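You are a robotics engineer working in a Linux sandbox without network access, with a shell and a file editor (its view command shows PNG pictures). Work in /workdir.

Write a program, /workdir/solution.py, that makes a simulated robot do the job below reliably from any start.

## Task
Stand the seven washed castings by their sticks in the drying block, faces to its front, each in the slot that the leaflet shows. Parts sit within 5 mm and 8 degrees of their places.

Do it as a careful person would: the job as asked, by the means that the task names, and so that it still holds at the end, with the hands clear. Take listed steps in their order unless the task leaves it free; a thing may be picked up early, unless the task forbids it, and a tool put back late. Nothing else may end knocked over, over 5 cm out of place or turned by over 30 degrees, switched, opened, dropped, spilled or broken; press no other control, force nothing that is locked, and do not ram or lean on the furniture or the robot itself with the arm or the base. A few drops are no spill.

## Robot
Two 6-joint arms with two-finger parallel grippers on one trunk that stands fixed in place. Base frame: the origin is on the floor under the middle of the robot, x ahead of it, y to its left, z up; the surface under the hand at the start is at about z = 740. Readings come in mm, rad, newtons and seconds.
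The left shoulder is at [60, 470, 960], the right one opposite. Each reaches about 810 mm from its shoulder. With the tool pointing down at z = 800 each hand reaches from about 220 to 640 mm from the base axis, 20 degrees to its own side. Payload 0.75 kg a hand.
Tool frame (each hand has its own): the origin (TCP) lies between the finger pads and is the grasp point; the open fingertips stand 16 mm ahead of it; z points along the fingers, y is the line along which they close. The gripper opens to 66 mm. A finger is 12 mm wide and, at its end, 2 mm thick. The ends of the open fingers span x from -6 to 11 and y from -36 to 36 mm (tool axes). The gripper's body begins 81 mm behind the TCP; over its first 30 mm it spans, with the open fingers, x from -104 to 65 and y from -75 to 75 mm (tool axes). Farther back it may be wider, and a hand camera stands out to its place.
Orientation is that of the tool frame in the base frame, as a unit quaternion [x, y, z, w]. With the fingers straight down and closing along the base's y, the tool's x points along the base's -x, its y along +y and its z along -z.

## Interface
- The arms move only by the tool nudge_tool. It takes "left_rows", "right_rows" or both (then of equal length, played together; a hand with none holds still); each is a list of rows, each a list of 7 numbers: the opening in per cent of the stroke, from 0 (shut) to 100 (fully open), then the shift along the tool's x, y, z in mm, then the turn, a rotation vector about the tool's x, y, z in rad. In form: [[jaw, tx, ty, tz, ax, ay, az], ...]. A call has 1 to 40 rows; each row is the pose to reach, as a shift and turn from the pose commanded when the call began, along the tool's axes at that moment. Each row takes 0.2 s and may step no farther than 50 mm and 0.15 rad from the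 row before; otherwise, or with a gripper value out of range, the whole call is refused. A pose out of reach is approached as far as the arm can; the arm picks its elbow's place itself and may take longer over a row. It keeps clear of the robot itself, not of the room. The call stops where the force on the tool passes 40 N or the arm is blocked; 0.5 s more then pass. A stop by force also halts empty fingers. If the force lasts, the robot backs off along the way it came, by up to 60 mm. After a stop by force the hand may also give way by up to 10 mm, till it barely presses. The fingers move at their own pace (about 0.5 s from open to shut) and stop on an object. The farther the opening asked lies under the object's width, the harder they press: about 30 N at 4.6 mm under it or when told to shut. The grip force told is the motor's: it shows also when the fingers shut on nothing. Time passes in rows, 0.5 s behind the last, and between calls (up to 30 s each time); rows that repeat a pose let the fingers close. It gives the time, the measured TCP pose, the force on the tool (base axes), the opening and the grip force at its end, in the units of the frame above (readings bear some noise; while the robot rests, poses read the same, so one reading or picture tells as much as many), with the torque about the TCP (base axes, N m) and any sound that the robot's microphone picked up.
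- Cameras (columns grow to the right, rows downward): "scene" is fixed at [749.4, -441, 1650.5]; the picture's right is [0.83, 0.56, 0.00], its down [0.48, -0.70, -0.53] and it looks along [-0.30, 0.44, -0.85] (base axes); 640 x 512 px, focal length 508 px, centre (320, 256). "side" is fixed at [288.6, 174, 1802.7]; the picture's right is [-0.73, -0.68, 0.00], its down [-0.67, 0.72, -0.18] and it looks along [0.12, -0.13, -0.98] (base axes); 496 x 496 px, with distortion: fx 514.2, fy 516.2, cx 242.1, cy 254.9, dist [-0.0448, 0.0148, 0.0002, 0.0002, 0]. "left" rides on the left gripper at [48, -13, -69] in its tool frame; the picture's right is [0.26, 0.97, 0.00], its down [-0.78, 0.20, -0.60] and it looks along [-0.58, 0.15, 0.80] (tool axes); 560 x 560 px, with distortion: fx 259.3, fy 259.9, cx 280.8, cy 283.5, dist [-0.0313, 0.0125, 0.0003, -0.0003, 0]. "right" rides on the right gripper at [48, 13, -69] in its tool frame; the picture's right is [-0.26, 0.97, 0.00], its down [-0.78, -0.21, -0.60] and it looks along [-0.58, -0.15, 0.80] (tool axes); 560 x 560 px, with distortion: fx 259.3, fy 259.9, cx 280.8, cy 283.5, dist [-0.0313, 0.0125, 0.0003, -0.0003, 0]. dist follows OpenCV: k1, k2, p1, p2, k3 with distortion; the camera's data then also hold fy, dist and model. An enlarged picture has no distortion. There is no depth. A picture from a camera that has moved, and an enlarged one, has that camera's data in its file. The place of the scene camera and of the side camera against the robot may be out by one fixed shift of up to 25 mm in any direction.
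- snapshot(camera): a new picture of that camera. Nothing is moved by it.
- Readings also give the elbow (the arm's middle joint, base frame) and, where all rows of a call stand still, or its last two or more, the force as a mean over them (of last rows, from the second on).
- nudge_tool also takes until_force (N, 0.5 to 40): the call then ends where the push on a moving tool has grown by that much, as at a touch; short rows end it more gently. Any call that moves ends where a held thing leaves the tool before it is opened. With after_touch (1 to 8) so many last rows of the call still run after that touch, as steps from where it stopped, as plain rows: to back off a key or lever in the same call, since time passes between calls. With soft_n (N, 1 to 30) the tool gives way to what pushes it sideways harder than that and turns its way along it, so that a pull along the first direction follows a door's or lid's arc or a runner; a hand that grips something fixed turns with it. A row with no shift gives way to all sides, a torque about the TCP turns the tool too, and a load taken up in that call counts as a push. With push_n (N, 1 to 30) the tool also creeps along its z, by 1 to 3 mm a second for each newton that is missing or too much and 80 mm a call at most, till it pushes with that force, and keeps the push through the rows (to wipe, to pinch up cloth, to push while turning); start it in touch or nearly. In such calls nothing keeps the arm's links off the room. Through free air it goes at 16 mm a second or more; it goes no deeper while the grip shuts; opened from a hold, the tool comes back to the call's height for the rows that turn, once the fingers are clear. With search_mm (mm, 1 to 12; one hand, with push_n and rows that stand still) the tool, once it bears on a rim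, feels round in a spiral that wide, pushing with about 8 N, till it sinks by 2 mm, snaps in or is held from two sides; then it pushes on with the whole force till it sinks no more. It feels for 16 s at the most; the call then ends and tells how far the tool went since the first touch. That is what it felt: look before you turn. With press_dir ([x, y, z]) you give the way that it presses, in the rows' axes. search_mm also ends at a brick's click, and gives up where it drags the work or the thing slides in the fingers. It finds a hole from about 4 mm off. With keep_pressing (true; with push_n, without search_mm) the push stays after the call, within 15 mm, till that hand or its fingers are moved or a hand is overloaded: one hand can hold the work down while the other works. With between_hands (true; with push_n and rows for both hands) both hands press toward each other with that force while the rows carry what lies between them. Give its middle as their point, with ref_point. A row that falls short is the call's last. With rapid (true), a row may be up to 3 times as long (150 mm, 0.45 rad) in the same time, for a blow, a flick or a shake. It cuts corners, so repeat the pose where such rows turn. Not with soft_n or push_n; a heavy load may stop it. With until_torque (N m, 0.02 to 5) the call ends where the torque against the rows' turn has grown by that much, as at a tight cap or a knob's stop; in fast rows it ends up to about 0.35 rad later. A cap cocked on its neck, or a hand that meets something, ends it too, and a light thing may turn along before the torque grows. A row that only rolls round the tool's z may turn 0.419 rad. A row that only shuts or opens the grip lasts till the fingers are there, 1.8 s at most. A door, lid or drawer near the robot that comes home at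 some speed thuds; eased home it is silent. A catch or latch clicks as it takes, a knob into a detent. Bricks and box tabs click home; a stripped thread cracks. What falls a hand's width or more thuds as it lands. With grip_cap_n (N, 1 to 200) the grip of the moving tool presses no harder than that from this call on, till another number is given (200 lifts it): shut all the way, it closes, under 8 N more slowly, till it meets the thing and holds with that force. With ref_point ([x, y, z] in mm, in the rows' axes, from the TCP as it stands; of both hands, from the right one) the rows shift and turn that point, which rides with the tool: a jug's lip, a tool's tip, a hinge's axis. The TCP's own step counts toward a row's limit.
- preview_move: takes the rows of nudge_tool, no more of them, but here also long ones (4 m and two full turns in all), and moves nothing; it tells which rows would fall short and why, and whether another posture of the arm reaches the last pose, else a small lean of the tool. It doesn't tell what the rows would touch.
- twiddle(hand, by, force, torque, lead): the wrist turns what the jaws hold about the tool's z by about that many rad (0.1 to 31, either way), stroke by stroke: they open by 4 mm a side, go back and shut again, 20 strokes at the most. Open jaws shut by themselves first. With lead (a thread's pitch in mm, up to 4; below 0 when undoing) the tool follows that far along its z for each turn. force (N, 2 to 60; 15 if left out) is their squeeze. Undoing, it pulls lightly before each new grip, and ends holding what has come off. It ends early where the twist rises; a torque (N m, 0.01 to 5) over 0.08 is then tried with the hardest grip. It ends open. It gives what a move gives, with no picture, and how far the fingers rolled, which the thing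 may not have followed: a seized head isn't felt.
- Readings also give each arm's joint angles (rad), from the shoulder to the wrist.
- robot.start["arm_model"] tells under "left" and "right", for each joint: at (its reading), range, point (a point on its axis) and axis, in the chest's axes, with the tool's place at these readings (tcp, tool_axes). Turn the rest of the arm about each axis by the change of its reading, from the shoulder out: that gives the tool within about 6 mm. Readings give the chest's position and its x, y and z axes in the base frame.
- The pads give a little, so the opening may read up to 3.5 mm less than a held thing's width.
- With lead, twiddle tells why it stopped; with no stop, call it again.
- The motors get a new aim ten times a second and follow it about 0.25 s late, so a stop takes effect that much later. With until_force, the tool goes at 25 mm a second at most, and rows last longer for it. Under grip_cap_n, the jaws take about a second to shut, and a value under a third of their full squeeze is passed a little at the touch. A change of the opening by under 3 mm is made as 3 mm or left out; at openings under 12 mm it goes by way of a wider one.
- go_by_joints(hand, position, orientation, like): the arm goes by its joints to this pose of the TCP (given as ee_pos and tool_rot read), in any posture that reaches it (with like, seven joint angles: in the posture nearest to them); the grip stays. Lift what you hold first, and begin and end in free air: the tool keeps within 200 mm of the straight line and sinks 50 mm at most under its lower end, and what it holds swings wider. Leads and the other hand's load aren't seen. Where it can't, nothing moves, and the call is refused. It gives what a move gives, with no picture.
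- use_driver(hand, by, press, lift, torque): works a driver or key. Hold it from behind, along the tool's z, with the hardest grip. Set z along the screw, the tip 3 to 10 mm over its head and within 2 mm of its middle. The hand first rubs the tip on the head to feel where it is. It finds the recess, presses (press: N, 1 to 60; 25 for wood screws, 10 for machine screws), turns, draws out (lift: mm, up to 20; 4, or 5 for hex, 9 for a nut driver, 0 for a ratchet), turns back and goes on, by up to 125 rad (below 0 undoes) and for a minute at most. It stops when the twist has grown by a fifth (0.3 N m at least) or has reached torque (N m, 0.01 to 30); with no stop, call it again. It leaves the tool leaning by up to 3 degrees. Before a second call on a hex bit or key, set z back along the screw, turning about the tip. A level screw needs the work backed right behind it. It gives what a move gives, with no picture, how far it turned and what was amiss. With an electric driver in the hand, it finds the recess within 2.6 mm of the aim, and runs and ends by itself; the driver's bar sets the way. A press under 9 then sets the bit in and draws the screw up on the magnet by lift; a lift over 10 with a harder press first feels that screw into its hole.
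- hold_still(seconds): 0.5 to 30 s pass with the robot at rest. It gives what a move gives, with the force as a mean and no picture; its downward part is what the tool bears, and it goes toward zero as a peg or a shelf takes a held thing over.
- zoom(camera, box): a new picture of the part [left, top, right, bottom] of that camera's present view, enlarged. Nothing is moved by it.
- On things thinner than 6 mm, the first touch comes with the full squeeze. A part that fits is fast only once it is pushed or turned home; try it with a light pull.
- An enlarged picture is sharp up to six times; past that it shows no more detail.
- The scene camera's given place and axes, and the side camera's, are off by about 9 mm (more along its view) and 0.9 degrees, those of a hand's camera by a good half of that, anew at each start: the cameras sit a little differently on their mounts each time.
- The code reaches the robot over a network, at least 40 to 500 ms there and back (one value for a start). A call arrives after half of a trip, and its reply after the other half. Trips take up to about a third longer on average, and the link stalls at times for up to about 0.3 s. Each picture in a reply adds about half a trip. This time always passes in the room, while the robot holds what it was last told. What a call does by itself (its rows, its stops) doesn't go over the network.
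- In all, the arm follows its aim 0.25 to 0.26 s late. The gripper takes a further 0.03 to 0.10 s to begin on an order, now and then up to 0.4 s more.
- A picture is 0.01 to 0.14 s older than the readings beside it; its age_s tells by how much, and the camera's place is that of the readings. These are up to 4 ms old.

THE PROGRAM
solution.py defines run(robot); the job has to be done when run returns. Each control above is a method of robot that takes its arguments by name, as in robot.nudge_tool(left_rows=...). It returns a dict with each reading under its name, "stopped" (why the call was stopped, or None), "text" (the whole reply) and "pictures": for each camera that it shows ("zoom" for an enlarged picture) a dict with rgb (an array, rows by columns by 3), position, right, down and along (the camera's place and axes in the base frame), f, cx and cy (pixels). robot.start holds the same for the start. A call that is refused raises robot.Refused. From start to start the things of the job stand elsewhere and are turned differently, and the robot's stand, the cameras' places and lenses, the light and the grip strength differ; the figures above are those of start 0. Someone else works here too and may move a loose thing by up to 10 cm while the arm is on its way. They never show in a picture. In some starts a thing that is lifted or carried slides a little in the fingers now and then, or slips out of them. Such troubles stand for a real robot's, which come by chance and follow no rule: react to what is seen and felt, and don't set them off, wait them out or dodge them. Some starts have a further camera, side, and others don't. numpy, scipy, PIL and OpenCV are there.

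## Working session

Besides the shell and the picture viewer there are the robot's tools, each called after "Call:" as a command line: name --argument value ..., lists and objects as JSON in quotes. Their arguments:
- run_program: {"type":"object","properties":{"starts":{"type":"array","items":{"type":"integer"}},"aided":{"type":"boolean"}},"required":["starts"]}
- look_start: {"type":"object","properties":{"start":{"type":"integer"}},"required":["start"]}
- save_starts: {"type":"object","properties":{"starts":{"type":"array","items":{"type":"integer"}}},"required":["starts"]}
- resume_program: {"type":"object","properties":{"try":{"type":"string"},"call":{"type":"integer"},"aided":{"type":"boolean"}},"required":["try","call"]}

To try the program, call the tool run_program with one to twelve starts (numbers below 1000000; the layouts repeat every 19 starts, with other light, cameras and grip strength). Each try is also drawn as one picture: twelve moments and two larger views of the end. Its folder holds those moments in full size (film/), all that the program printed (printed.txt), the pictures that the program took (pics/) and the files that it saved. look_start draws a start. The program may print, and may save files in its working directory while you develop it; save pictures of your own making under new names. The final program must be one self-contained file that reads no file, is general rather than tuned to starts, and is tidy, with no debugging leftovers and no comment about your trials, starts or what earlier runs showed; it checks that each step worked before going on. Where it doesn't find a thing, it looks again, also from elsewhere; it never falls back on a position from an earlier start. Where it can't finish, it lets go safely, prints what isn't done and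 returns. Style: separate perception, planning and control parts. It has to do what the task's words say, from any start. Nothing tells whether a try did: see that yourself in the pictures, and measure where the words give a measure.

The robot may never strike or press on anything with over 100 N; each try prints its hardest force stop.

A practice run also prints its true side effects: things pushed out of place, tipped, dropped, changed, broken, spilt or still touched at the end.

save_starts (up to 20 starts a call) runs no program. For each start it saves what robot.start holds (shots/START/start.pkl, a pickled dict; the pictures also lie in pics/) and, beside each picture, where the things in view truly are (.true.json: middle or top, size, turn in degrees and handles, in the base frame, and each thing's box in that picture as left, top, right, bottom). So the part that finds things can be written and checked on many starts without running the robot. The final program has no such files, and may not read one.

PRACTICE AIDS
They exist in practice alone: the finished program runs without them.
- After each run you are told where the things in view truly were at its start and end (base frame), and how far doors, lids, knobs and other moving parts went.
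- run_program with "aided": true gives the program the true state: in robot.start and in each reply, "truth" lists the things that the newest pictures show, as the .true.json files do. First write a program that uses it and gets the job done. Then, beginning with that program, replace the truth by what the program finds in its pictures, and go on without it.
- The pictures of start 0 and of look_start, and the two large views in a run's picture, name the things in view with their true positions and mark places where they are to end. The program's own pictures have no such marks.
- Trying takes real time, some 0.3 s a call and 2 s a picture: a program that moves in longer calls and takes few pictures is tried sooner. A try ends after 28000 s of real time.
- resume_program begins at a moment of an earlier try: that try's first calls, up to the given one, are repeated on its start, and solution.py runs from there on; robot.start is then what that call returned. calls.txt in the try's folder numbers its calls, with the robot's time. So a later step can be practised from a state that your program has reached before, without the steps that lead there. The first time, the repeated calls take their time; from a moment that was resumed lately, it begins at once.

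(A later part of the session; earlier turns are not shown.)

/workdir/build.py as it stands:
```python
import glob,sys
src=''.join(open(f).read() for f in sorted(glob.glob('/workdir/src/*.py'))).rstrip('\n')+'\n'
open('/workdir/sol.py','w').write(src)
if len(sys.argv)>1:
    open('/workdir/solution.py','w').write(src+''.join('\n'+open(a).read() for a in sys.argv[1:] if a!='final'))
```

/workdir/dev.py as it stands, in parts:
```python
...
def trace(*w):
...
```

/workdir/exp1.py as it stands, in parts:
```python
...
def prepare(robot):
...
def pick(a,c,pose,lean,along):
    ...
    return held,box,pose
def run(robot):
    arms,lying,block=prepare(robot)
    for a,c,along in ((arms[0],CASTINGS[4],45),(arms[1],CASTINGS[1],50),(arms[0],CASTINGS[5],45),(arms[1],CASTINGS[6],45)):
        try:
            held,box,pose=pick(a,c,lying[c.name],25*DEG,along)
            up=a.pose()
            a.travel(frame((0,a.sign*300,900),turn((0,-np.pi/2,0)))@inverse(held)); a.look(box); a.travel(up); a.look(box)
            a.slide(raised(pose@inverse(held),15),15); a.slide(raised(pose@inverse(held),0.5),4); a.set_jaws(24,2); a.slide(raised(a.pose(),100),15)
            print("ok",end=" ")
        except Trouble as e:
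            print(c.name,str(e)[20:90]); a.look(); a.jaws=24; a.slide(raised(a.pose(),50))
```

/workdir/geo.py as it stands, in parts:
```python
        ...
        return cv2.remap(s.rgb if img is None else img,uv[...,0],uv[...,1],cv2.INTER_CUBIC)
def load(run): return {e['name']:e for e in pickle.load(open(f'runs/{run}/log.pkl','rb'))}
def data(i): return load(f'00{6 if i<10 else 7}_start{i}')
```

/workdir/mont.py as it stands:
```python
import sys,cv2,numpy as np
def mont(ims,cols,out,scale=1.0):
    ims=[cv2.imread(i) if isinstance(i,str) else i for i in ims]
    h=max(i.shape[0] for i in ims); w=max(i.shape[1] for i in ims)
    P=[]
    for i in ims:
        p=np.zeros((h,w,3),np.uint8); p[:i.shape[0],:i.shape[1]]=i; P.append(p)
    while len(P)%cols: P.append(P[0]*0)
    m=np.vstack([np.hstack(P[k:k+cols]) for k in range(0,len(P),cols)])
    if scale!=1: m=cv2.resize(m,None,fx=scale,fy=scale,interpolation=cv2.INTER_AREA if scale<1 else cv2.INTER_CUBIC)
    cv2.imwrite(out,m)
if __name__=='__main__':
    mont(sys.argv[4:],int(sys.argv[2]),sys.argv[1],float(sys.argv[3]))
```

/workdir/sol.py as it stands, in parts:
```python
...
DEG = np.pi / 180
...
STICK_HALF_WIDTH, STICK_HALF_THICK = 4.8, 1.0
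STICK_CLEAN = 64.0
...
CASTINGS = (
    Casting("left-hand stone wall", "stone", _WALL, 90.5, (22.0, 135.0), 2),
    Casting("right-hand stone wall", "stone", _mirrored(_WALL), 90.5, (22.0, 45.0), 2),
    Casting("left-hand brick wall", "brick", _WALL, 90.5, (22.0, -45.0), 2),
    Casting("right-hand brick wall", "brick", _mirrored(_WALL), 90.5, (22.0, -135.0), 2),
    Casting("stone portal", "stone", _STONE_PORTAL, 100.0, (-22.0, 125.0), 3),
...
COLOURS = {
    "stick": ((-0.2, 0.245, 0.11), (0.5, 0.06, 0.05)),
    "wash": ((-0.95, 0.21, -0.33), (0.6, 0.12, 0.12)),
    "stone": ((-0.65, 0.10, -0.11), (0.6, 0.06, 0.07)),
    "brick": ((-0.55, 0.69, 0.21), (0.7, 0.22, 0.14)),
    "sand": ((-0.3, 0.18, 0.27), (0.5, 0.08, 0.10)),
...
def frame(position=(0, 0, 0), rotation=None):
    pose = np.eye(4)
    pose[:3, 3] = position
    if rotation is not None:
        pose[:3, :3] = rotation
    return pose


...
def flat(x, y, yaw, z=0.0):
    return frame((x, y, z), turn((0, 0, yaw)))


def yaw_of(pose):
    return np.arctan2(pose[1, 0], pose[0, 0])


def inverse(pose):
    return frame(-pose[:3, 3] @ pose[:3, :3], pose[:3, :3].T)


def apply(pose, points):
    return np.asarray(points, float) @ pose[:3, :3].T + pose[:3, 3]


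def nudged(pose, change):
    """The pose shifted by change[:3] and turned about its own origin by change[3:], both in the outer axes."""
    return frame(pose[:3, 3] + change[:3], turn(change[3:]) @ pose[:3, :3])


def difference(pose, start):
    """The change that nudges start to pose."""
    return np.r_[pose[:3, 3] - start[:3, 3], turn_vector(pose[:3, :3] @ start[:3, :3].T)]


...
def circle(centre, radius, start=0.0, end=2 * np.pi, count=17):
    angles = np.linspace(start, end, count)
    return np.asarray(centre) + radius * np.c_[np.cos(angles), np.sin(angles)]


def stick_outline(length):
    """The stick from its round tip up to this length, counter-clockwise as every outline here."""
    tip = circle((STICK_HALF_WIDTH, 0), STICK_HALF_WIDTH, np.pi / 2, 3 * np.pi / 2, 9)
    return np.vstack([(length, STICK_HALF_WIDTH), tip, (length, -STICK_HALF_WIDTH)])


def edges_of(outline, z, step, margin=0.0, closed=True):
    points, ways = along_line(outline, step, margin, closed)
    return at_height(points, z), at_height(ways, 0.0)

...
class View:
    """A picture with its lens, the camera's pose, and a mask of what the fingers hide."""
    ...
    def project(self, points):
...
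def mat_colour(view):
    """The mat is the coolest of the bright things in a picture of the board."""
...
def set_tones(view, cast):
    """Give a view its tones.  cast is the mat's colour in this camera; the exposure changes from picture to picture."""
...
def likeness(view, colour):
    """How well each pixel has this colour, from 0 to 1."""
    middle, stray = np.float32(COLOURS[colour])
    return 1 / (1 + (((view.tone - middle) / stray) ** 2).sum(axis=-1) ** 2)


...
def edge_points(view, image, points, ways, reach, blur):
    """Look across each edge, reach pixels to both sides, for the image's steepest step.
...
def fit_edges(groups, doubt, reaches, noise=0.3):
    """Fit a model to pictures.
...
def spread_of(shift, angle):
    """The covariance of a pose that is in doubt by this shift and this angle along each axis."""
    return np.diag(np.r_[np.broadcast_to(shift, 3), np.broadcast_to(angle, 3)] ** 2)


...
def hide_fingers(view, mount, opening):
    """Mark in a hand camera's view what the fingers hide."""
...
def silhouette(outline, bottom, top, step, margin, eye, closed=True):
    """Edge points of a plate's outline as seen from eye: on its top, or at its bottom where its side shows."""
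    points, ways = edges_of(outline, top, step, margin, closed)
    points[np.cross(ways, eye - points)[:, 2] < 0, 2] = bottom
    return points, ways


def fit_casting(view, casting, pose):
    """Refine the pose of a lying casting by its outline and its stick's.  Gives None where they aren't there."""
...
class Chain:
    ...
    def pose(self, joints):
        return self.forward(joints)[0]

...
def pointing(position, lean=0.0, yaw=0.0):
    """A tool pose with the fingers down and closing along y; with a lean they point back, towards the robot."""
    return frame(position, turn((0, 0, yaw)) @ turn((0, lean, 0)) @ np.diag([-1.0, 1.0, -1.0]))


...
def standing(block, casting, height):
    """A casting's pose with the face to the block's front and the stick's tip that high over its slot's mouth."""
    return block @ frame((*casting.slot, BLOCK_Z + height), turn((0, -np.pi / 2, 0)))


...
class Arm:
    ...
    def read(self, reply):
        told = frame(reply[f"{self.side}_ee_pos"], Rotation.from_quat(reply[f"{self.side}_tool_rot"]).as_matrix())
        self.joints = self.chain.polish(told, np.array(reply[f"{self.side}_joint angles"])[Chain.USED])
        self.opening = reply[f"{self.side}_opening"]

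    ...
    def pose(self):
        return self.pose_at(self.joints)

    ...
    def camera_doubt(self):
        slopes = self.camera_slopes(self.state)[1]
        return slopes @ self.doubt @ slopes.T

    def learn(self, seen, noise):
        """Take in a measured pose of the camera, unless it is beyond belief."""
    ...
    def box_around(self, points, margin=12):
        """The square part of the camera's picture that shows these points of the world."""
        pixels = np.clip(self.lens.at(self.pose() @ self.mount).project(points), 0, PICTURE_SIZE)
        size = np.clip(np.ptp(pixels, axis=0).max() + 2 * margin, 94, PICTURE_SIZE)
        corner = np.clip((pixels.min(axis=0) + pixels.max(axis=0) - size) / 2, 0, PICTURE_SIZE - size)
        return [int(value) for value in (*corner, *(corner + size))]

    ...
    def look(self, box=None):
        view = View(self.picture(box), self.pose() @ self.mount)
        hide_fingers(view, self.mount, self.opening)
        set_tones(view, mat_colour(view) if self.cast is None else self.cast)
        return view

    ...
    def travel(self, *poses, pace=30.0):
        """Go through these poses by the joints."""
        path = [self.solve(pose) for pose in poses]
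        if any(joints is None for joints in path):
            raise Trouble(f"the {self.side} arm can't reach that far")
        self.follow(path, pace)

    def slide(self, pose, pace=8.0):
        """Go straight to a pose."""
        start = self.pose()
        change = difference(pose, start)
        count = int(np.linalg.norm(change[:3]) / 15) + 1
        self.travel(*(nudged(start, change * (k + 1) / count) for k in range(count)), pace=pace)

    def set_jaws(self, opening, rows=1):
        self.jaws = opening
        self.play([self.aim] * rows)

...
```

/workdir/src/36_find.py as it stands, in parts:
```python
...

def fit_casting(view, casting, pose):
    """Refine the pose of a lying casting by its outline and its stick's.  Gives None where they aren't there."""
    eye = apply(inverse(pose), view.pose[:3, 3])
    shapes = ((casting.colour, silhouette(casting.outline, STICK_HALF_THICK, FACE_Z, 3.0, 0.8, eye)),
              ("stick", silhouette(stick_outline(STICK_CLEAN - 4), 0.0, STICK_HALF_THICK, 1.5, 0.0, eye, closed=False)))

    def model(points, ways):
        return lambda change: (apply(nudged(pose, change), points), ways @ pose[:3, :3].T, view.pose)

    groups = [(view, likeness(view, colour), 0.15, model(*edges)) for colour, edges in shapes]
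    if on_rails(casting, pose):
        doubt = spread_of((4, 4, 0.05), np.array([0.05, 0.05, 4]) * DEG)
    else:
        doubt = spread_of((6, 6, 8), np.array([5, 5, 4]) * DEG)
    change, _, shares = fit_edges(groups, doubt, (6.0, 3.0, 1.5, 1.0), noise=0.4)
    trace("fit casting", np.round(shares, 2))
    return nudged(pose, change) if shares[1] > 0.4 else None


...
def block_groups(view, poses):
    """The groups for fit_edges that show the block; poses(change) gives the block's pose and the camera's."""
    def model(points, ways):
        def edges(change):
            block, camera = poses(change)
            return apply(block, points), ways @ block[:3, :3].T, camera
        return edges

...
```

Call:
run_program --starts '[11,0,1,2]'

```text
start 11: the program ran to its end; ended at 182 s after 114 calls; force stops 1, the hardest at 43 N; side effects: none; picture: runs/009_start11/film.png
truly, at the start (base frame, mm): drying block middle [443.0, -5.0, 771.0], turned -90.0 degrees; washed stone portal middle [379.0, 390.0, 764.0], turned -90.0 degrees; washed brick portal middle [376.0, 260.0, 764.0], turned -90.0 degrees; washed bridge face middle [376.0, -282.0, 764.0], turned -90.0 degrees; washed left-hand stone wall middle [327.0, -87.0, 764.0], turned -90.0 degrees; washed right-hand stone wall middle [383.0, -413.0, 764.0], turned -90.0 degrees; washed left-hand brick wall middle [327.0, 123.0, 764.0], turned -90.0 degrees; washed right-hand brick wall middle [327.0, 12.0, 764.0], turned -90.0 degrees; long work board middle [375.0, -5.0, 750.0], turned -90.0 degrees; drying leaflet middle [687.0, 24.0, 873.0], turned -81.0 degrees; red lead middle [571.0, 624.0, 742.0]; yellow lead middle [619.0, 607.0, 742.0]
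truly, at the end (base frame, mm): drying block middle [443.0, -5.0, 771.0], turned -90.0 degrees; washed stone portal middle [380.0, 391.0, 764.0], turned -90.0 degrees; washed brick portal middle [373.0, 260.0, 764.0], turned -89.0 degrees; washed bridge face middle [375.0, -283.0, 764.0], turned -90.0 degrees; washed left-hand stone wall middle [327.0, -87.0, 764.0], turned -90.0 degrees; washed right-hand stone wall middle [352.0, -415.0, 764.0], turned -78.0 degrees; washed left-hand brick wall middle [327.0, 123.0, 764.0], turned -90.0 degrees; washed right-hand brick wall middle [327.0, 12.0, 764.0], turned -90.0 degrees; long work board middle [375.0, -5.0, 750.0], turned -90.0 degrees; drying leaflet middle [687.0, 24.0, 873.0], turned -81.0 degrees; red lead middle [571.0, 624.0, 742.0]; yellow lead middle [619.0, 607.0, 742.0]
ok right-hand stone wall opped (stopped in row 6 (right hand): the force on the tool passed its
ok ok

start 0: the program ran to its end; ended at 191 s after 114 calls; force stops 0; side effects: none; picture: runs/009_start0/film.png
truly, at the start (base frame, mm): drying block middle [493.0, -5.0, 771.0], turned -90.0 degrees; washed stone portal middle [429.0, 390.0, 764.0], turned -90.0 degrees; washed brick portal middle [426.0, 260.0, 764.0], turned -90.0 degrees; washed bridge face middle [426.0, -282.0, 764.0], turned -90.0 degrees; washed left-hand stone wall middle [377.0, -87.0, 764.0], turned -90.0 degrees; washed right-hand stone wall middle [433.0, -413.0, 764.0], turned -90.0 degrees; washed left-hand brick wall middle [377.0, 123.0, 764.0], turned -90.0 degrees; washed right-hand brick wall middle [377.0, 12.0, 764.0], turned -90.0 degrees; long work board middle [425.0, -5.0, 750.0], turned -90.0 degrees
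truly, at the end (base frame, mm): drying block middle [493.0, -5.0, 771.0], turned -90.0 degrees; washed stone portal middle [431.0, 391.0, 764.0], turned -89.0 degrees; washed brick portal middle [426.0, 263.0, 764.0], turned -89.0 degrees; washed bridge face middle [425.0, -281.0, 764.0], turned -89.0 degrees; washed left-hand stone wall middle [377.0, -87.0, 764.0], turned -90.0 degrees; washed right-hand stone wall middle [428.0, -413.0, 764.0], turned -90.0 degrees; washed left-hand brick wall middle [377.0, 123.0, 764.0], turned -90.0 degrees; washed right-hand brick wall middle [377.0, 12.0, 764.0], turned -90.0 degrees; long work board middle [425.0, -5.0, 750.0], turned -90.0 degrees; yellow plug middle [391.0, 608.0, 746.0], turned -91.0 degrees; red plug middle [343.0, 625.0, 746.0], turned -91.0 degrees; blue plug middle [391.0, 642.0, 746.0], turned -91.0 degrees; white plug middle [343.0, 659.0, 746.0], turned -91.0 degrees; drying leaflet middle [782.0, -50.0, 873.0], turned -101.0 degrees; red lead middle [621.0, 624.0, 742.0]; black plug middle [391.0, 676.0, 746.0], turned -91.0 degrees
ok ok ok ok

start 1: the program ran to its end; ended at 184 s after 114 calls; force stops 0; side effects: none; picture: runs/009_start1/film.png
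truly, at the start (base frame, mm): drying block middle [493.0, -55.0, 771.0], turned -90.0 degrees; washed stone portal middle [429.0, 340.0, 764.0], turned -90.0 degrees; washed brick portal middle [426.0, 210.0, 764.0], turned -90.0 degrees; washed bridge face middle [426.0, -332.0, 764.0], turned -90.0 degrees; washed left-hand stone wall middle [377.0, -137.0, 764.0], turned -90.0 degrees; washed right-hand stone wall middle [433.0, -463.0, 764.0], turned -90.0 degrees; washed left-hand brick wall middle [377.0, 73.0, 764.0], turned -90.0 degrees; washed right-hand brick wall middle [377.0, -38.0, 764.0], turned -90.0 degrees; long work board middle [425.0, -55.0, 750.0], turned -90.0 degrees
truly, at the end (base frame, mm): drying block middle [493.0, -55.0, 771.0], turned -90.0 degrees; washed stone portal middle [430.0, 337.0, 764.0], turned -89.0 degrees; washed brick portal middle [424.0, 211.0, 764.0], turned -89.0 degrees; washed bridge face middle [424.0, -335.0, 764.0], turned -91.0 degrees; washed left-hand stone wall middle [377.0, -137.0, 764.0], turned -90.0 degrees; washed right-hand stone wall middle [436.0, -468.0, 764.0], turned -91.0 degrees; washed left-hand brick wall middle [377.0, 73.0, 764.0], turned -90.0 degrees; washed right-hand brick wall middle [377.0, -38.0, 764.0], turned -90.0 degrees; long work board middle [425.0, -55.0, 750.0], turned -90.0 degrees; drying leaflet middle [774.0, -151.0, 873.0], turned -85.0 degrees; red lead middle [621.0, 574.0, 742.0]
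ok ok ok ok

start 2: the program ran to its end; ended at 182 s after 114 calls; force stops 0; side effects: none; picture: runs/009_start2/film.png
truly, at the start (base frame, mm): drying block middle [443.0, -55.0, 771.0], turned -90.0 degrees; washed stone portal middle [378.0, 340.0, 764.0], turned -90.0 degrees; washed brick portal middle [376.0, 210.0, 764.0], turned -90.0 degrees; washed bridge face middle [376.0, -332.0, 764.0], turned -90.0 degrees; washed left-hand stone wall middle [327.0, -137.0, 764.0], turned -90.0 degrees; washed right-hand stone wall middle [383.0, -463.0, 764.0], turned -90.0 degrees; washed left-hand brick wall middle [327.0, 73.0, 764.0], turned -90.0 degrees; washed right-hand brick wall middle [327.0, -38.0, 764.0], turned -90.0 degrees; long work board middle [375.0, -55.0, 750.0], turned -90.0 degrees; drying leaflet middle [656.0, -99.0, 873.0], turned -78.0 degrees
truly, at the end (base frame, mm): drying block middle [443.0, -55.0, 771.0], turned -90.0 degrees; washed stone portal middle [381.0, 340.0, 764.0], turned -89.0 degrees; washed brick portal middle [381.0, 205.0, 764.0], turned -90.0 degrees; washed bridge face middle [375.0, -332.0, 764.0], turned -91.0 degrees; washed left-hand stone wall middle [327.0, -137.0, 764.0], turned -90.0 degrees; washed right-hand stone wall middle [384.0, -461.0, 764.0], turned -88.0 degrees; washed left-hand brick wall middle [327.0, 73.0, 764.0], turned -90.0 degrees; washed right-hand brick wall middle [327.0, -38.0, 764.0], turned -90.0 degrees; long work board middle [375.0, -55.0, 750.0], turned -90.0 degrees; drying leaflet middle [656.0, -99.0, 873.0], turned -78.0 degrees; yellow plug middle [340.0, 558.0, 746.0], turned -91.0 degrees; red plug middle [292.0, 575.0, 746.0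], turned -91.0 degrees; red lead middle [571.0, 574.0, 742.0]; yellow lead middle [619.0, 557.0, 742.0]
ok ok ok ok
```

```bash
cd /workdir/runs/009_start11 && grep -v "^learn\|^match" log.txt | cut -c1-200 | sed -n '/t=7[0-9]/,/t=12[0-9]/p' | head -48; cd ..; grep -h "^casting\|^err\|^fit" 009_start[012]/log.txt | tr -d 'array()[]npfloat' | cut -c1-48 | paste - - - - - - | sed 's/  */ /g'
```

```text
  t=71.8 left tcp [ -7.8 400.2 894.7] open 8.8 grip 33.2 F [-5.5, -0.5, -1.2]  
  [p025 left f=836 tcp [ -7.3 400.6 894.6]]
  t=74.6 left tcp [ -8.8 395.7 783.9] open 8.8 grip 32.7 F [0.6, 0.3, 1.4]  
  t=76.4 left tcp [ -6.5 396.5 769.7] open 8.8 grip 32.8 F [-3.8, 1.5, 1.5]  
  t=77.6 left tcp [ -5.  396.2 769.1] open 23.8 grip 0.1 F [-4.0, -0.6, 1.2]  
  t=80.0 left tcp [ -6.6 398.1 869.6] open 23.8 grip 0.0 F [-0.6, 0.2, -3.6]  
  t=82.4 right tcp [  -0.2 -403.7  876.7] open 24.2 grip 0.1 F [-4.7, 0.4, -0.7]  
  t=84.4 right tcp [   1.6 -408.1  813.9] open 24.2 grip 0.0 F [1.1, 1.2, 1.4]  
  [p026 right f=419 tcp [   1.7 -408.4  813.9]]
fit casting [0.33 0.73]
casting (array([ -55.7 , -405.23,  761.  ]), np.float64(1.2150276236922124))
  t=86.6 right tcp [  -1.2 -402.2  783.1] open 24.2 grip 0.0 F [0.5, -0.9, 2.1]  
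err [-1.59  1.86 -0.22]
  [p027 right f=419 tcp [  -0.8 -402.5  783.2]]
fit casting [0.32 0.54]
casting (array([ -53.18, -406.1 ,  760.99]), np.float64(2.251273609242059))
  t=88.8 right tcp [   5.5 -404.5  769.6] open 24.2 grip 0.0 F [-1.4, -0.8, 1.2]  
err [ 2.65 -0.62  0.28]
  t=90.2 right tcp [   5.9 -403.6  769.3] open 8.5 grip 32.7 F [-2.7, -0.8, 1.3]  
  [p028 right f=916 tcp [   6.2 -404.   769.2]]
  t=92.4 right tcp [   4.  -403.8  788.2] open 8.5 grip 33.8 F [0.2, 0.1, -3.1]  
  [p029 right f=916 tcp [   4.5 -403.9  788.1]]
  t=94.7 right tcp [   2.7 -404.3  897.8] open 8.8 grip 33.2 F [-1.0, 0.1, -2.7]  
  [p030 right f=916 tcp [   3.  -404.6  898. ]]
  t=101.1 right tcp [ -10.  -299.7  961.9] open 8.8 grip 32.9 F [2.4, 3.0, -1.3]  
  [p031 right f=916 tcp [ -10.3 -299.9  960.9]]
  t=107.3 right tcp [   4.2 -404.6  896.5] open 8.8 grip 33.2 F [-5.0, -0.3, -1.2]  
  [p032 right f=916 tcp [   4.6 -404.7  896.4]]
  t=110.1 right tcp [  -0.4 -406.7  788.1] open 9.2 grip 33.0 F [-10.4, -4.3, 16.4]  
  t=111.8 right tcp [   0.3 -405.1  785.7] open 9.0 grip 33.1 F [-1.5, 1.9, 8.1] stopped in row 6 (right hand): the force on the tool passed its limit at 43 N (the readings are from after the stop); t
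  [p033 right f=259 tcp [   0.6 -405.3  785.6]]
  t=114.3 right tcp [   3.4 -406.5  839.5] open 24.0 grip 0.1 F [-0.9, -0.2, -2.9]  
  t=116.3 left tcp [ -6.9 262.6 875.9] open 23.8 grip 0.2 F [-4.2, 2.6, 0.4]  
  t=118.3 left tcp [ -4.8 264.  814.4] open 23.8 grip 0.1 F [1.9, -1.5, 2.3]  
  [p034 left f=419 tcp [ -4.6 264.1 814.2]]
fit casting [0.35 0.68]
casting (array([-53.69, 264.7 , 761.  ]), np.float64(1.5869202201976398))
  t=120.6 left tcp [ -3.4 266.3 783.6] open 23.8 grip 0.0 F [1.3, -0.4, 1.5]  
i csig 0.19 0.54	csig -52.41, 396.23, 761. , .64-3.1265528392089	e 3.5 0.5 0.72	i csig 0.11 0.56	csig -56.37, 395.54, 761. , .640.46383528491044	e -2.37 0.03 0.9 
i csig 0.96 0.7 	csig -54.23, -405.31, 761. , .641.09769129088	e 0.42 0.54 0.46	i csig 0.71 0.51	csig -53.09, -404.73, 760.99, .640.67921350837	e -0.19 -0.15 -0.44
i csig 0.2 0.68	csig -54.24, 266.12, 761. , .64-2.3466408776004	e 0.62 -2.4 1.56	i csig 0.27 0.6 	csig -56.2 , 265.73, 761.01, .640.24957917887925	e -0.42 0.63 -1.45
i csig 0.4 0.95	csig -56.1 , -276.93, 760.98, .64-0.0995110418	e -1.73 1.44 -0.51	i csig 0.12 0.6 	csig -56.31, -276.61, 760.99, .640.60278897635	e 2.05 -0.13 1.42
i csig 0.24 0.61	csig -52.61, 395.22, 761. , .641.04265742750405	e -0.36 0.7 -0.53	i csig 0.11 0.59	csig -56.54, 395.42, 761. , .640.79349688534662	e 1.49 -1.45 1.75
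i csig 0.73 0.71	csig -54.54, -405.21, 761. , .640.58544242987	e -0.51 2.4 0.29	i csig 0.83 0.55	csig -53.54, -405.29, 760.99, .64-0.5967104860	e 1.41 -2. -0.4 
i csig 0.25 0.56	csig -56.15, 265.79, 761.01, .640.14238682332097	e -0.71 -0.36 -0.43	i csig 0.17 0.63	csig -56.62, 265.44, 761.01, .640.77741555877280	e -1.9 0.92 -1.44
i csig 0.44 0.57	csig -53.77, -277.78, 761. , .641.99328703009	e 0.3 1.44 1.16	i csig 0.37 0.54	csig -56.09, -277.31, 761. , .64-0.0110581155	e -1.64 -0.97 -0.23
i csig 0.35 0.62	csig -52.45, 395.21, 761. , .640.83984314661042	e 2.61 0.57 1.56	i csig 0.08 0.6 	csig -56.66, 395.46, 760.99, .640.69344131881135	e -1.73 -1.59 -1.29
i csig 0.47 0.66	csig -56.55, -404.94, 761. , .640.65614925668	e -0.15 1.25 0.08	i csig 0. 0.59	csig -56.67, -405.99, 760.99, .641.68436249561	e -1.82 -0.62 0.76
i csig 0.35 0.63	csig -53.79, 265.02, 761. , .641.15845528685510	e 0.08 0.87 1.68	i csig 0.37 0.48	csig -53.13, 265.64, 761.01, .640.36022312337748	e 0.9 -1.68 1.54
i csig 0.28 0.78	csig -56.56, -276.98, 761. , .64-0.5030381052	e 3.03 -0.86 -0.22	i csig 0.3 0.59	csig -56.33, -277.42, 761.01, .64-0.3165287959	e -2.79 0.92 1.48
```

```bash
cd /workdir/runs/009_start11 && python ../../mont.py ../../v/a.png 4 0.6 p027.png p028.png p029.png p030.png p031.png p032.png p033.png ../009_start2/p028.png; cat calls.txt | sed -n '68,76p' | cut -c1-200; python - <<'E'
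import pickle
L=pickle.load(open('log.pkl','rb'))
for e in L:
    if e[0]=='play' and e[2]['stopped']: print(e[2]['text'][:1200], e[2].keys())
E
```

```text
68 101.2 s zoom
69 107.3 s nudge_tool
70 107.4 s zoom
71 110.1 s nudge_tool
72 111.8 s nudge_tool
73 111.9 s snapshot
74 114.3 s nudge_tool
75 116.3 s nudge_tool
76 118.3 s nudge_tool
t: 111.8
left_ee_pos: [373.1, 396.7, 874.1]
left_tool_rot: [0.019, 0.98, 0.04, -0.194]
left_contact_force: [2.0, -0.6, 0.3]
left_ft_torque: [0.0, 0.12, 0.01]
left_opening: 23.8
left_finger_force: 0.1
left_joint angles: [0.229, 0.319, 0.0, 1.847, 0.002, 1.375, 0.188]
left_elbow: [207.0, 436.1, 1225.9]
right_ee_pos: [377.3, -414.3, 789.1]
right_tool_rot: [-0.062, 0.973, -0.044, -0.22]
right_contact_force: [-1.5, 1.9, 8.1]
right_ft_torque: [0.29, -0.26, 0.09]
right_opening: 9.0
right_finger_force: 33.1
right_joint angles: [0.192, 0.536, 0.0, 1.854, -0.031, 1.206, 0.084]
right_elbow: [261.1, -431.1, 1187.9]
right joints allow a turn about the tool's z of: [2.967, -3.142]
chest position: [-0.0, 0.1, 960.0]
chest axes: [[1.0, 0.0001, 0.0002], [-0.0001, 1.0, -0.0001], [-0.0002, 0.0001, 1.0]]
stops so far: 1, the hardest at 43 N
stopped in row 6 (right hand): the force on the tool passed its limit at 43 N (the readings are from after the stop); the commanded pose is now the measured one dict_keys(['stopped', 'text', 't', 'left_ee_pos', 'left_tool_rot', 'left_contact_force', 'left_ft_torque', 'left_opening', 'left_finger_force', 'left_joint angles', 'left_elbow', 'right_ee_pos', 'right_tool_rot', 'right_contact_force', 'right_ft_torque', 'right_opening', 'right_finger_force', 'right_joint angles', 'right_elbow', "right joints allow a turn about the tool's z of", 'chest position', 'chest axes', 'stops so far', 'stopped in row 6 (right hand)'])
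```

View /workdir/v/a.png

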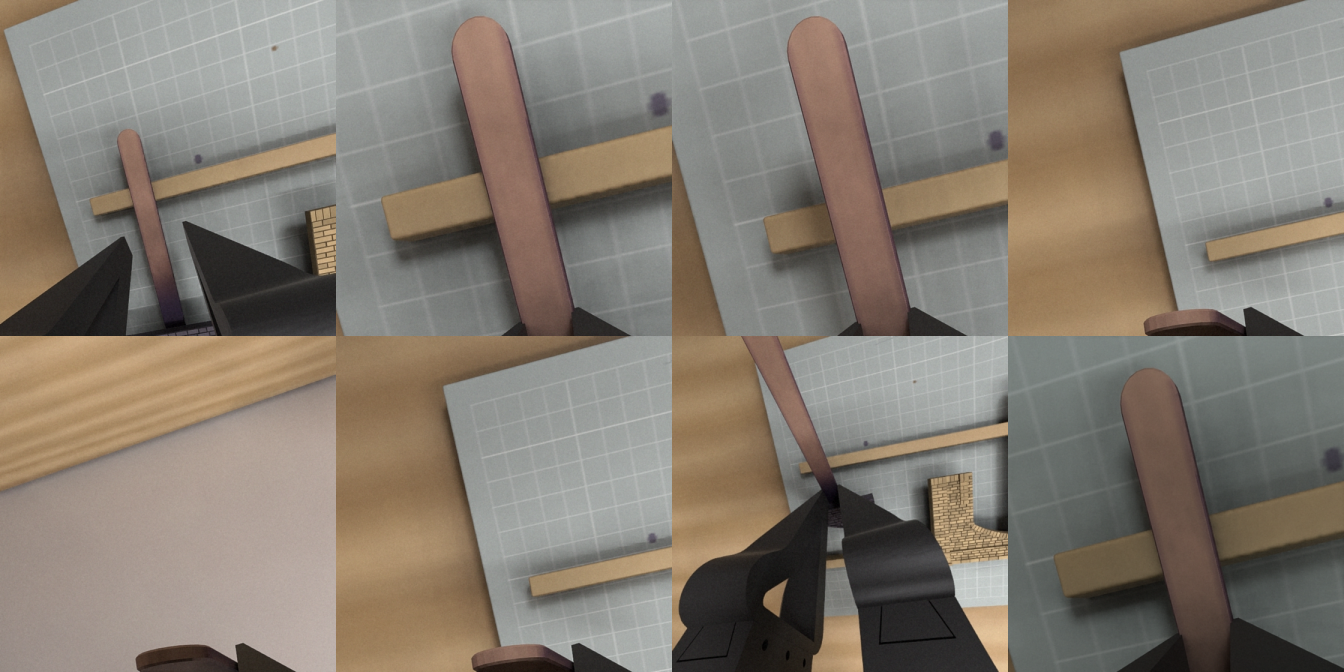

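```bash
cd /workdir
cat > rl.py <<'E'
import pickle,cv2,numpy as np, sol
from sol import *
from mont import mont
np.set_printoptions(suppress=True,linewidth=200,precision=2)
class Run:
    def __init__(s,name):
        s.dir='/workdir/runs/'+name; s.log=pickle.load(open(s.dir+'/log.pkl','rb')); s.pics={}
        for k,e in enumerate(s.log):
            if e[0]=='picture':
                nxt=s.log[k+1] if k+1<len(s.log) else ('',)
                s.pics[e[1]]=dict(side=e[2],meta=e[3],tool=e[4],mount=e[5],opening=e[6],cast=e[7],joints=e[8],doubt=e[9],seen=nxt[3] if nxt[0]=='fix' else None)
    def view(s,n):
        p=s.pics[n]; pic=dict(p['meta'],rgb=cv2.imread(f'{s.dir}/p{n:03d}.png')[...,::-1])
        v=View(pic,p['tool']@p['mount'] if p['seen'] is None else p['seen']); hide_fingers(v,p['mount'],p['opening']); set_tones(v,mat_colour(v) if p['cast'] is None else p['cast']); return v
def bgr(v): return np.ascontiguousarray(v.rgb[...,::-1]).astype(np.uint8)
def grey(a): return np.repeat((np.clip(a,0,1)*255).astype(np.uint8)[...,None],3,2)
def dots(im,uv,col=(0,255,0),r=1.2):
    for u in np.reshape(uv,(-1,2)): cv2.circle(im,tuple(int(x) for x in u*16),int(r*16),col,-1,cv2.LINE_AA,4)
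    return im
E
cat > t1.py <<'E'
from rl import *
R=Run('009_start11'); ims=[]
for n,c,tip in ((26,CASTINGS[1],(-57,-405)),(27,CASTINGS[1],(-57,-405)),(34,CASTINGS[5],(-57,265))):
    v=R.view(n); p=flat(*tip,0,761); q=fit_casting(v,c,p); print(q[:3,3],yaw_of(q)/DEG)
    for col,o,z in (('stick',stick_outline(60),1),(c.colour,c.outline,6.5)):
        im=grey(likeness(v,col)); im[...,0]=np.maximum(im[...,0],120*(1-v.clear)); dots(im,v.project(apply(p,edges_of(o,z,2)[0]))); ims.append(im)
mont(ims,3,'v/a.png',.8)
E
python t1.py
```

```text
[ -55.73 -405.26  761.  ] 1.1683665008305113
[ -53.26 -406.2   760.99] 2.166487438310185
[-53.67 264.74 761.  ] 1.5264414688037973
```

View /workdir/v/a.png

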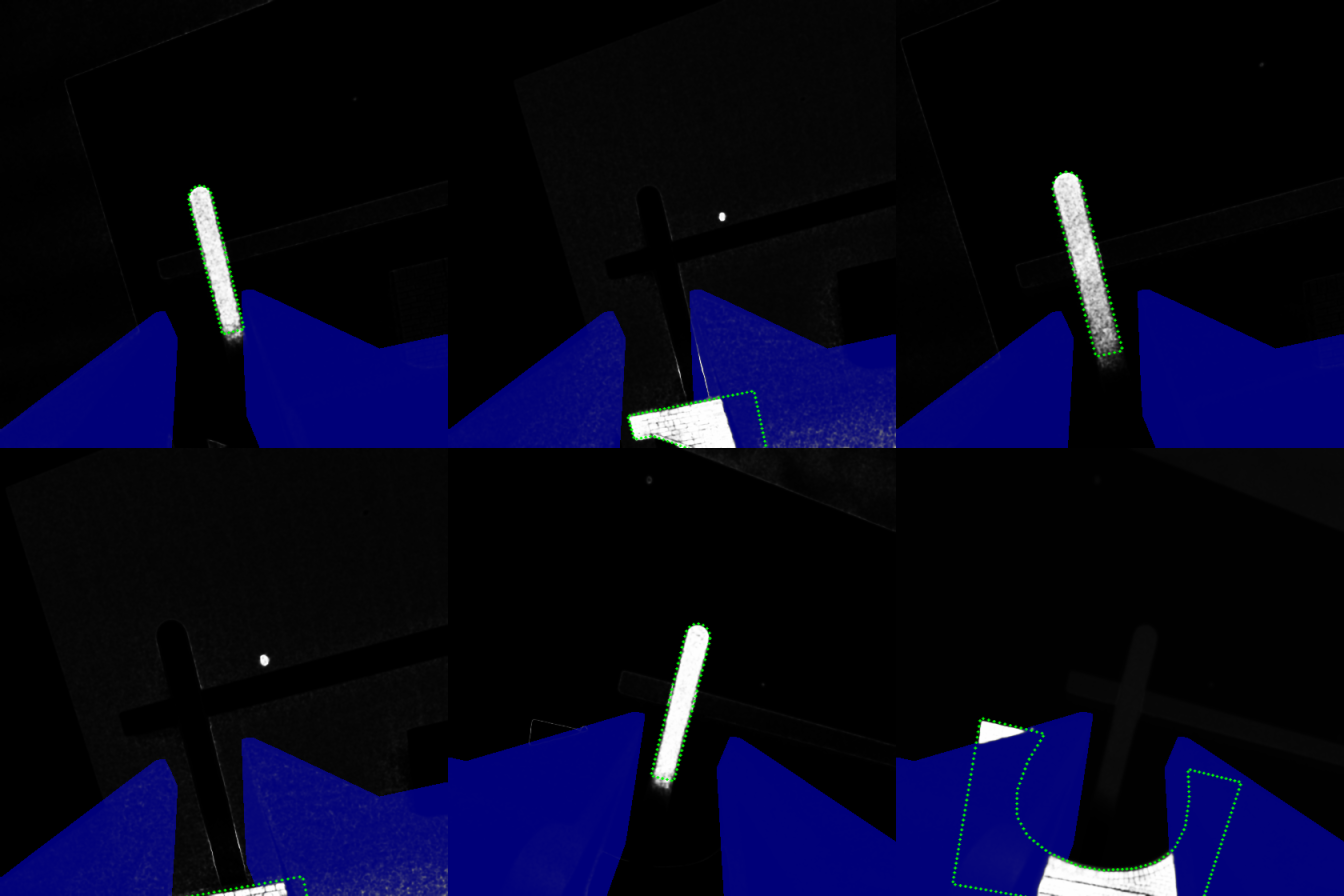

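```bash
cd /workdir && cat > t1.py <<'E'
from rl import *
R=Run('009_start11'); v=R.view(27); p=flat(-57,-405,0,761)
eye=apply(inverse(p),v.pose[:3,3])
P,W=silhouette(stick_outline(60),0,1,1.5,0,eye,closed=False); P=apply(p,P)
for reach,blur in ((24,2.4),(6,1)):
    px,n,h=edge_points(v,likeness(v,'stick'),P,W,reach,blur)
    print((((px-v.project(P))*n).sum(1))[25:57].round(1)); print(h[25:57].round(1))
E
python t1.py
```

```text
[-3.4 -3.3 -3.3 -3.2 -3.4 -3.5 -3.5 -3.2 -3.2 -3.  -2.9 -2.4 -2.  -1.4 -1.6 -1.8 -1.8 -1.6 -1.4 -1.6 -1.8 -2.  -2.1 -2.3 -2.3 -2.1 -2.1 -2.2 -2.5 -2.5 -2.2 -1.6]
[0.7 0.7 0.7 0.7 0.7 0.6 0.7 0.7 0.7 0.7 0.7 0.8 0.8 0.9 0.9 0.9 0.9 0.9 0.9 0.8 0.8 0.8 0.8 0.8 0.8 0.7 0.7 0.7 0.7 0.7 0.7 0.6]
[-3.4 -3.4 -3.1 -3.1 -4.1 -3.8 -4.1 -3.8 -3.4 -3.8 -2.2 -2.7 -1.6 -0.9 -1.1 -1.3 -1.4 -1.1 -1.  -1.3 -1.7 -2.3 -2.6 -2.3 -2.6 -2.9 -1.3 -2.7 -2.9 -2.7 -2.8 -1.4]
[0.5 0.5 0.4 0.4 0.3 0.5 0.4 0.5 0.5 0.4 0.4 0.5 0.5 0.8 0.8 0.8 0.8 0.8 0.8 0.6 0.5 0.6 0.5 0.4 0.5 0.5 0.5 0.4 0.5 0.4 0.5 0.4]
```

```bash
cd /workdir && python - <<'E'
s=open('src/30_view.py').read()
s+='''

def tint(view, colour):
    """How far each pixel's tone has gone from grey (0) towards this colour (1), whatever its brightness."""
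    tone = np.float32(COLOURS[colour][0][1:])
    return view.tone[..., 1:] @ tone / (tone @ tone)
'''
open('src/30_view.py','w').write(s)
s=open('src/36_find.py').read()
s=s.replace("(view, likeness(view, colour), 0.15, model(*edges))","(view, tint(view, colour), 0.3, model(*edges))")
s=s.replace('silhouette(stick_outline(STICK_CLEAN - 4), 0.0, STICK_HALF_THICK, 1.5, 0.0, eye, closed=False)','stick_silhouette(STICK_CLEAN - 4, eye)')
s=s.replace('''def fit_casting(''','''def stick_silhouette(length, eye):
    """Edge points of a stick, closer together at its tip."""
    parts = [silhouette(outline, -STICK_HALF_THICK, STICK_HALF_THICK, step, 0.0, eye, closed=False)
             for outline, step in ((stick_outline(length), 2.0), (stick_outline(length)[2:-2], 0.6))]
    return tuple(np.vstack(column) for column in zip(*parts))


def fit_casting(''')
open('src/36_find.py','w').write(s)
s=open('exp1.py').read()
s=s[:s.index("def run(")]+'''
def run(robot):
    arms,lying,block=prepare(robot)
    for a,c,along in ((arms[1],CASTINGS[1],50),(arms[0],CASTINGS[4],45),(arms[1],CASTINGS[6],45)):
        held,box,pose=pick(a,c,lying[c.name],25*DEG,along)
        trace("keep","held",c.name,held,pose)
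        at=lambda h: standing(block,c,h)@inverse(held)
        a.travel(nudged(at(120),np.r_[-60,a.sign*80,0,0,0,0]),at(50))
        for h in (50,25,10,4):
            a.slide(at(h)); trace("err",difference(a.pose(),at(h))[:3])
            v=a.look()
            ch,sp,sh=fit_edges(block_groups(v,lambda ch:(block,nudged(v.pose,ch))),4*a.camera_doubt()+spread_of(1,.3*DEG),(8,5,2.5,1.2,.8) if h==50 else (3,1.5,.8))
            trace("shares",sh); a.learn(nudged(v.pose,ch),4*sp); a.look(a.box_around(apply(standing(block,c,0),[(-12,-25,0),(h+40,35,0)])))
        a.slide(at(3)); a.look(box); trace("err",difference(a.pose(),at(3))[:3])
        for h in (-3,-9,-15,-21,-27,-33):
            a.slide(at(h),3); trace("err",h,difference(a.pose(),at(h))[:3]); a.look(box)
            if a.pose()[2,3]>at(h)[2,3]+4: break
        a.set_jaws(24,2); a.look(); a.slide(a.pose()@frame((0,0,-40))); a.look(); a.slide(nudged(a.pose(),np.r_[-50,a.sign*50,60,0,0,0]),20); a.look()
        a.travel(pointing((-70,a.sign*380,960),0))
'''
open('exp1.py','w').write(s)
E
python build.py exp1.py dev.py; cat > t1.py <<'E'
from rl import *
sol.trace=lambda *a: print(a[1],end='')
for r in ('009_start11','009_start0','009_start1','009_start2'):
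    R=Run(r)
    for n,p in R.pics.items():
        if p['seen'] is not None and p['tool'][2,3]<830:
            y=p['tool'][1,3]; c,tip=min(((CASTINGS[1],(-57,-405)),(CASTINGS[4],(-57,395)),(CASTINGS[5],(-57,265)),(CASTINGS[6],(-57,-277))),key=lambda a:abs(a[1][1]-y))
            q=fit_casting(R.view(n),c,flat(tip[0]+2,tip[1]-2,.04,761)); print(q[:2,3]-tip,round(yaw_of(q)/DEG,1),end='|')
    print()
E
python t1.py
```

```text
[0.05 0.88][ 0.17 -0.05] 0.1|[0.14 0.87][ 0.24 -0.05] 0.1|[0.84 0.86][ 0.33 -0.16] 0.1|[0.26 0.88][ 0.16 -0.04] -0.1|[0.27 0.88][ 0.27 -0.11] 0.2|[0.27 0.88][ 0.32 -0.12] 0.3|[0.65 0.86][0.34 0.05] -0.2|[0.4  0.88][0.29 0.09] -0.3|
[0.05 0.85][ 0.12 -0.07] 0.1|[0.24 0.88][ 0.23 -0.08] 0.1|[0.71 0.88][ 0.31 -0.16] -0.0|[0.06 0.88][ 0.15 -0.04] -0.1|[0.4  0.84][ 0.24 -0.09] 0.4|[0.59 0.88][ 0.45 -0.1 ] 0.1|[0.7  0.88][0.47 0.04] -0.1|[0.21 0.88][ 0.25 -0.05] -0.1|
[0.11 0.89][ 0.15 -0.07] 0.1|[0.19 0.88][ 0.2  -0.07] 0.2|[0.78 0.88][ 0.37 -0.17] -0.0|[0.51 0.88][ 0.25 -0.04] -0.1|[0.4  0.89][ 0.26 -0.08] 0.3|[0.22 0.89][ 0.23 -0.12] 0.3|[0.49 0.88][0.3  0.04] -0.2|[0.54 0.88][ 0.48 -0.  ] -0.1|
[0.   0.88][ 0.1  -0.09] -0.0|[0.19 0.88][ 0.23 -0.04] 0.2|[0.83 0.86][ 0.28 -0.1 ] 0.0|[0.26 0.88][ 0.19 -0.05] -0.1|[0.3  0.88][ 0.21 -0.06] 0.1|[0.47 0.87][ 0.35 -0.08] 0.3|[0.49 0.87][0.31 0.07] -0.3|[0.3  0.88][0.34 0.08] -0.3|
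```

Call:
run_program --starts '[0]'

```text
start 0: the program crashed; ended at 152 s after 119 calls; force stops 0; side effects: none; picture: runs/010_start0/film.png
truly, at the start (base frame, mm): drying block middle [493.0, -5.0, 771.0], turned -90.0 degrees; washed stone portal middle [429.0, 390.0, 764.0], turned -90.0 degrees; washed brick portal middle [426.0, 260.0, 764.0], turned -90.0 degrees; washed bridge face middle [426.0, -282.0, 764.0], turned -90.0 degrees; washed left-hand stone wall middle [377.0, -87.0, 764.0], turned -90.0 degrees; washed right-hand stone wall middle [433.0, -413.0, 764.0], turned -90.0 degrees; washed left-hand brick wall middle [377.0, 123.0, 764.0], turned -90.0 degrees; washed right-hand brick wall middle [377.0, 12.0, 764.0], turned -90.0 degrees; long work board middle [425.0, -5.0, 750.0], turned -90.0 degrees
truly, at the end (base frame, mm): drying block middle [493.0, -5.0, 771.0], turned -90.0 degrees; washed stone portal middle [609.0, 327.0, 747.0], turned 57.0 degrees; washed brick portal middle [426.0, 260.0, 764.0], turned -90.0 degrees; washed bridge face middle [405.0, -286.0, 763.0], turned -90.0 degrees; washed left-hand stone wall middle [377.0, -87.0, 764.0], turned -90.0 degrees; washed right-hand stone wall middle [510.0, 39.0, 831.0], turned -90.0 degrees; washed left-hand brick wall middle [377.0, 123.0, 764.0], turned -90.0 degrees; washed right-hand brick wall middle [377.0, 12.0, 764.0], turned -90.0 degrees; long work board middle [425.0, -5.0, 750.0], turned -90.0 degrees; yellow plug middle [391.0, 608.0, 746.0], turned -91.0 degrees; red plug middle [343.0, 625.0, 746.0], turned -91.0 degrees; blue plug middle [391.0, 642.0, 746.0], turned -91.0 degrees; white plug middle [343.0, 659.0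, 746.0], turned -91.0 degrees; black plug middle [391.0, 676.0, 746.0], turned -91.0 degrees; green plug middle [343.0, 693.0, 746.0], turned -91.0 degrees; red lead middle [621.0, 624.0, 742.0]
Traceback (most recent call last):
  File "solution.py", line 1058, in run
    _run(robot)
    ~~~~^^^^^^^
  File "solution.py", line 1012, in run
    held,box,pose=pick(a,c,lying[c.name],25*DEG,along)
                  ~~~~^^^^^^^^^^^^^^^^^^^^^^^^^^^^^^^^
  File "solution.py", line 1006, in pick
    a.slide(raised(a.pose(),20),5); a.look(box); a.slide(raised(a.pose(),110),20); a.look(box)
                                                 ~~~~~~~^^^^^^^^^^^^^^^^^^^^^^^^^
  File "solution.py", line 961, in slide
    self.travel(*(nudged(start, change * (k + 1) / count) for k in range(count)), pace=pace)
    ~~~~~~~~~~~^^^^^^^^^^^^^^^^^^^^^^^^^^^^^^^^^^^^^^^^^^^^^^^^^^^^^^^^^^^^^^^^^^^^^^^^^^^^^
  File "solution.py", line 954, in travel
    self.follow(path, pace)
    ~~~~~~~~~~~^^^^^^^^^^^^
  File "solution.py", line 947, in follow
    raise Trouble(f"the {self.side} arm was stopped ({stopped})")
<run_path>.Trouble: the right arm was stopped (stopped in row 7 (right hand): the held thing left the tool; the commanded pose is now the measured one)
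```

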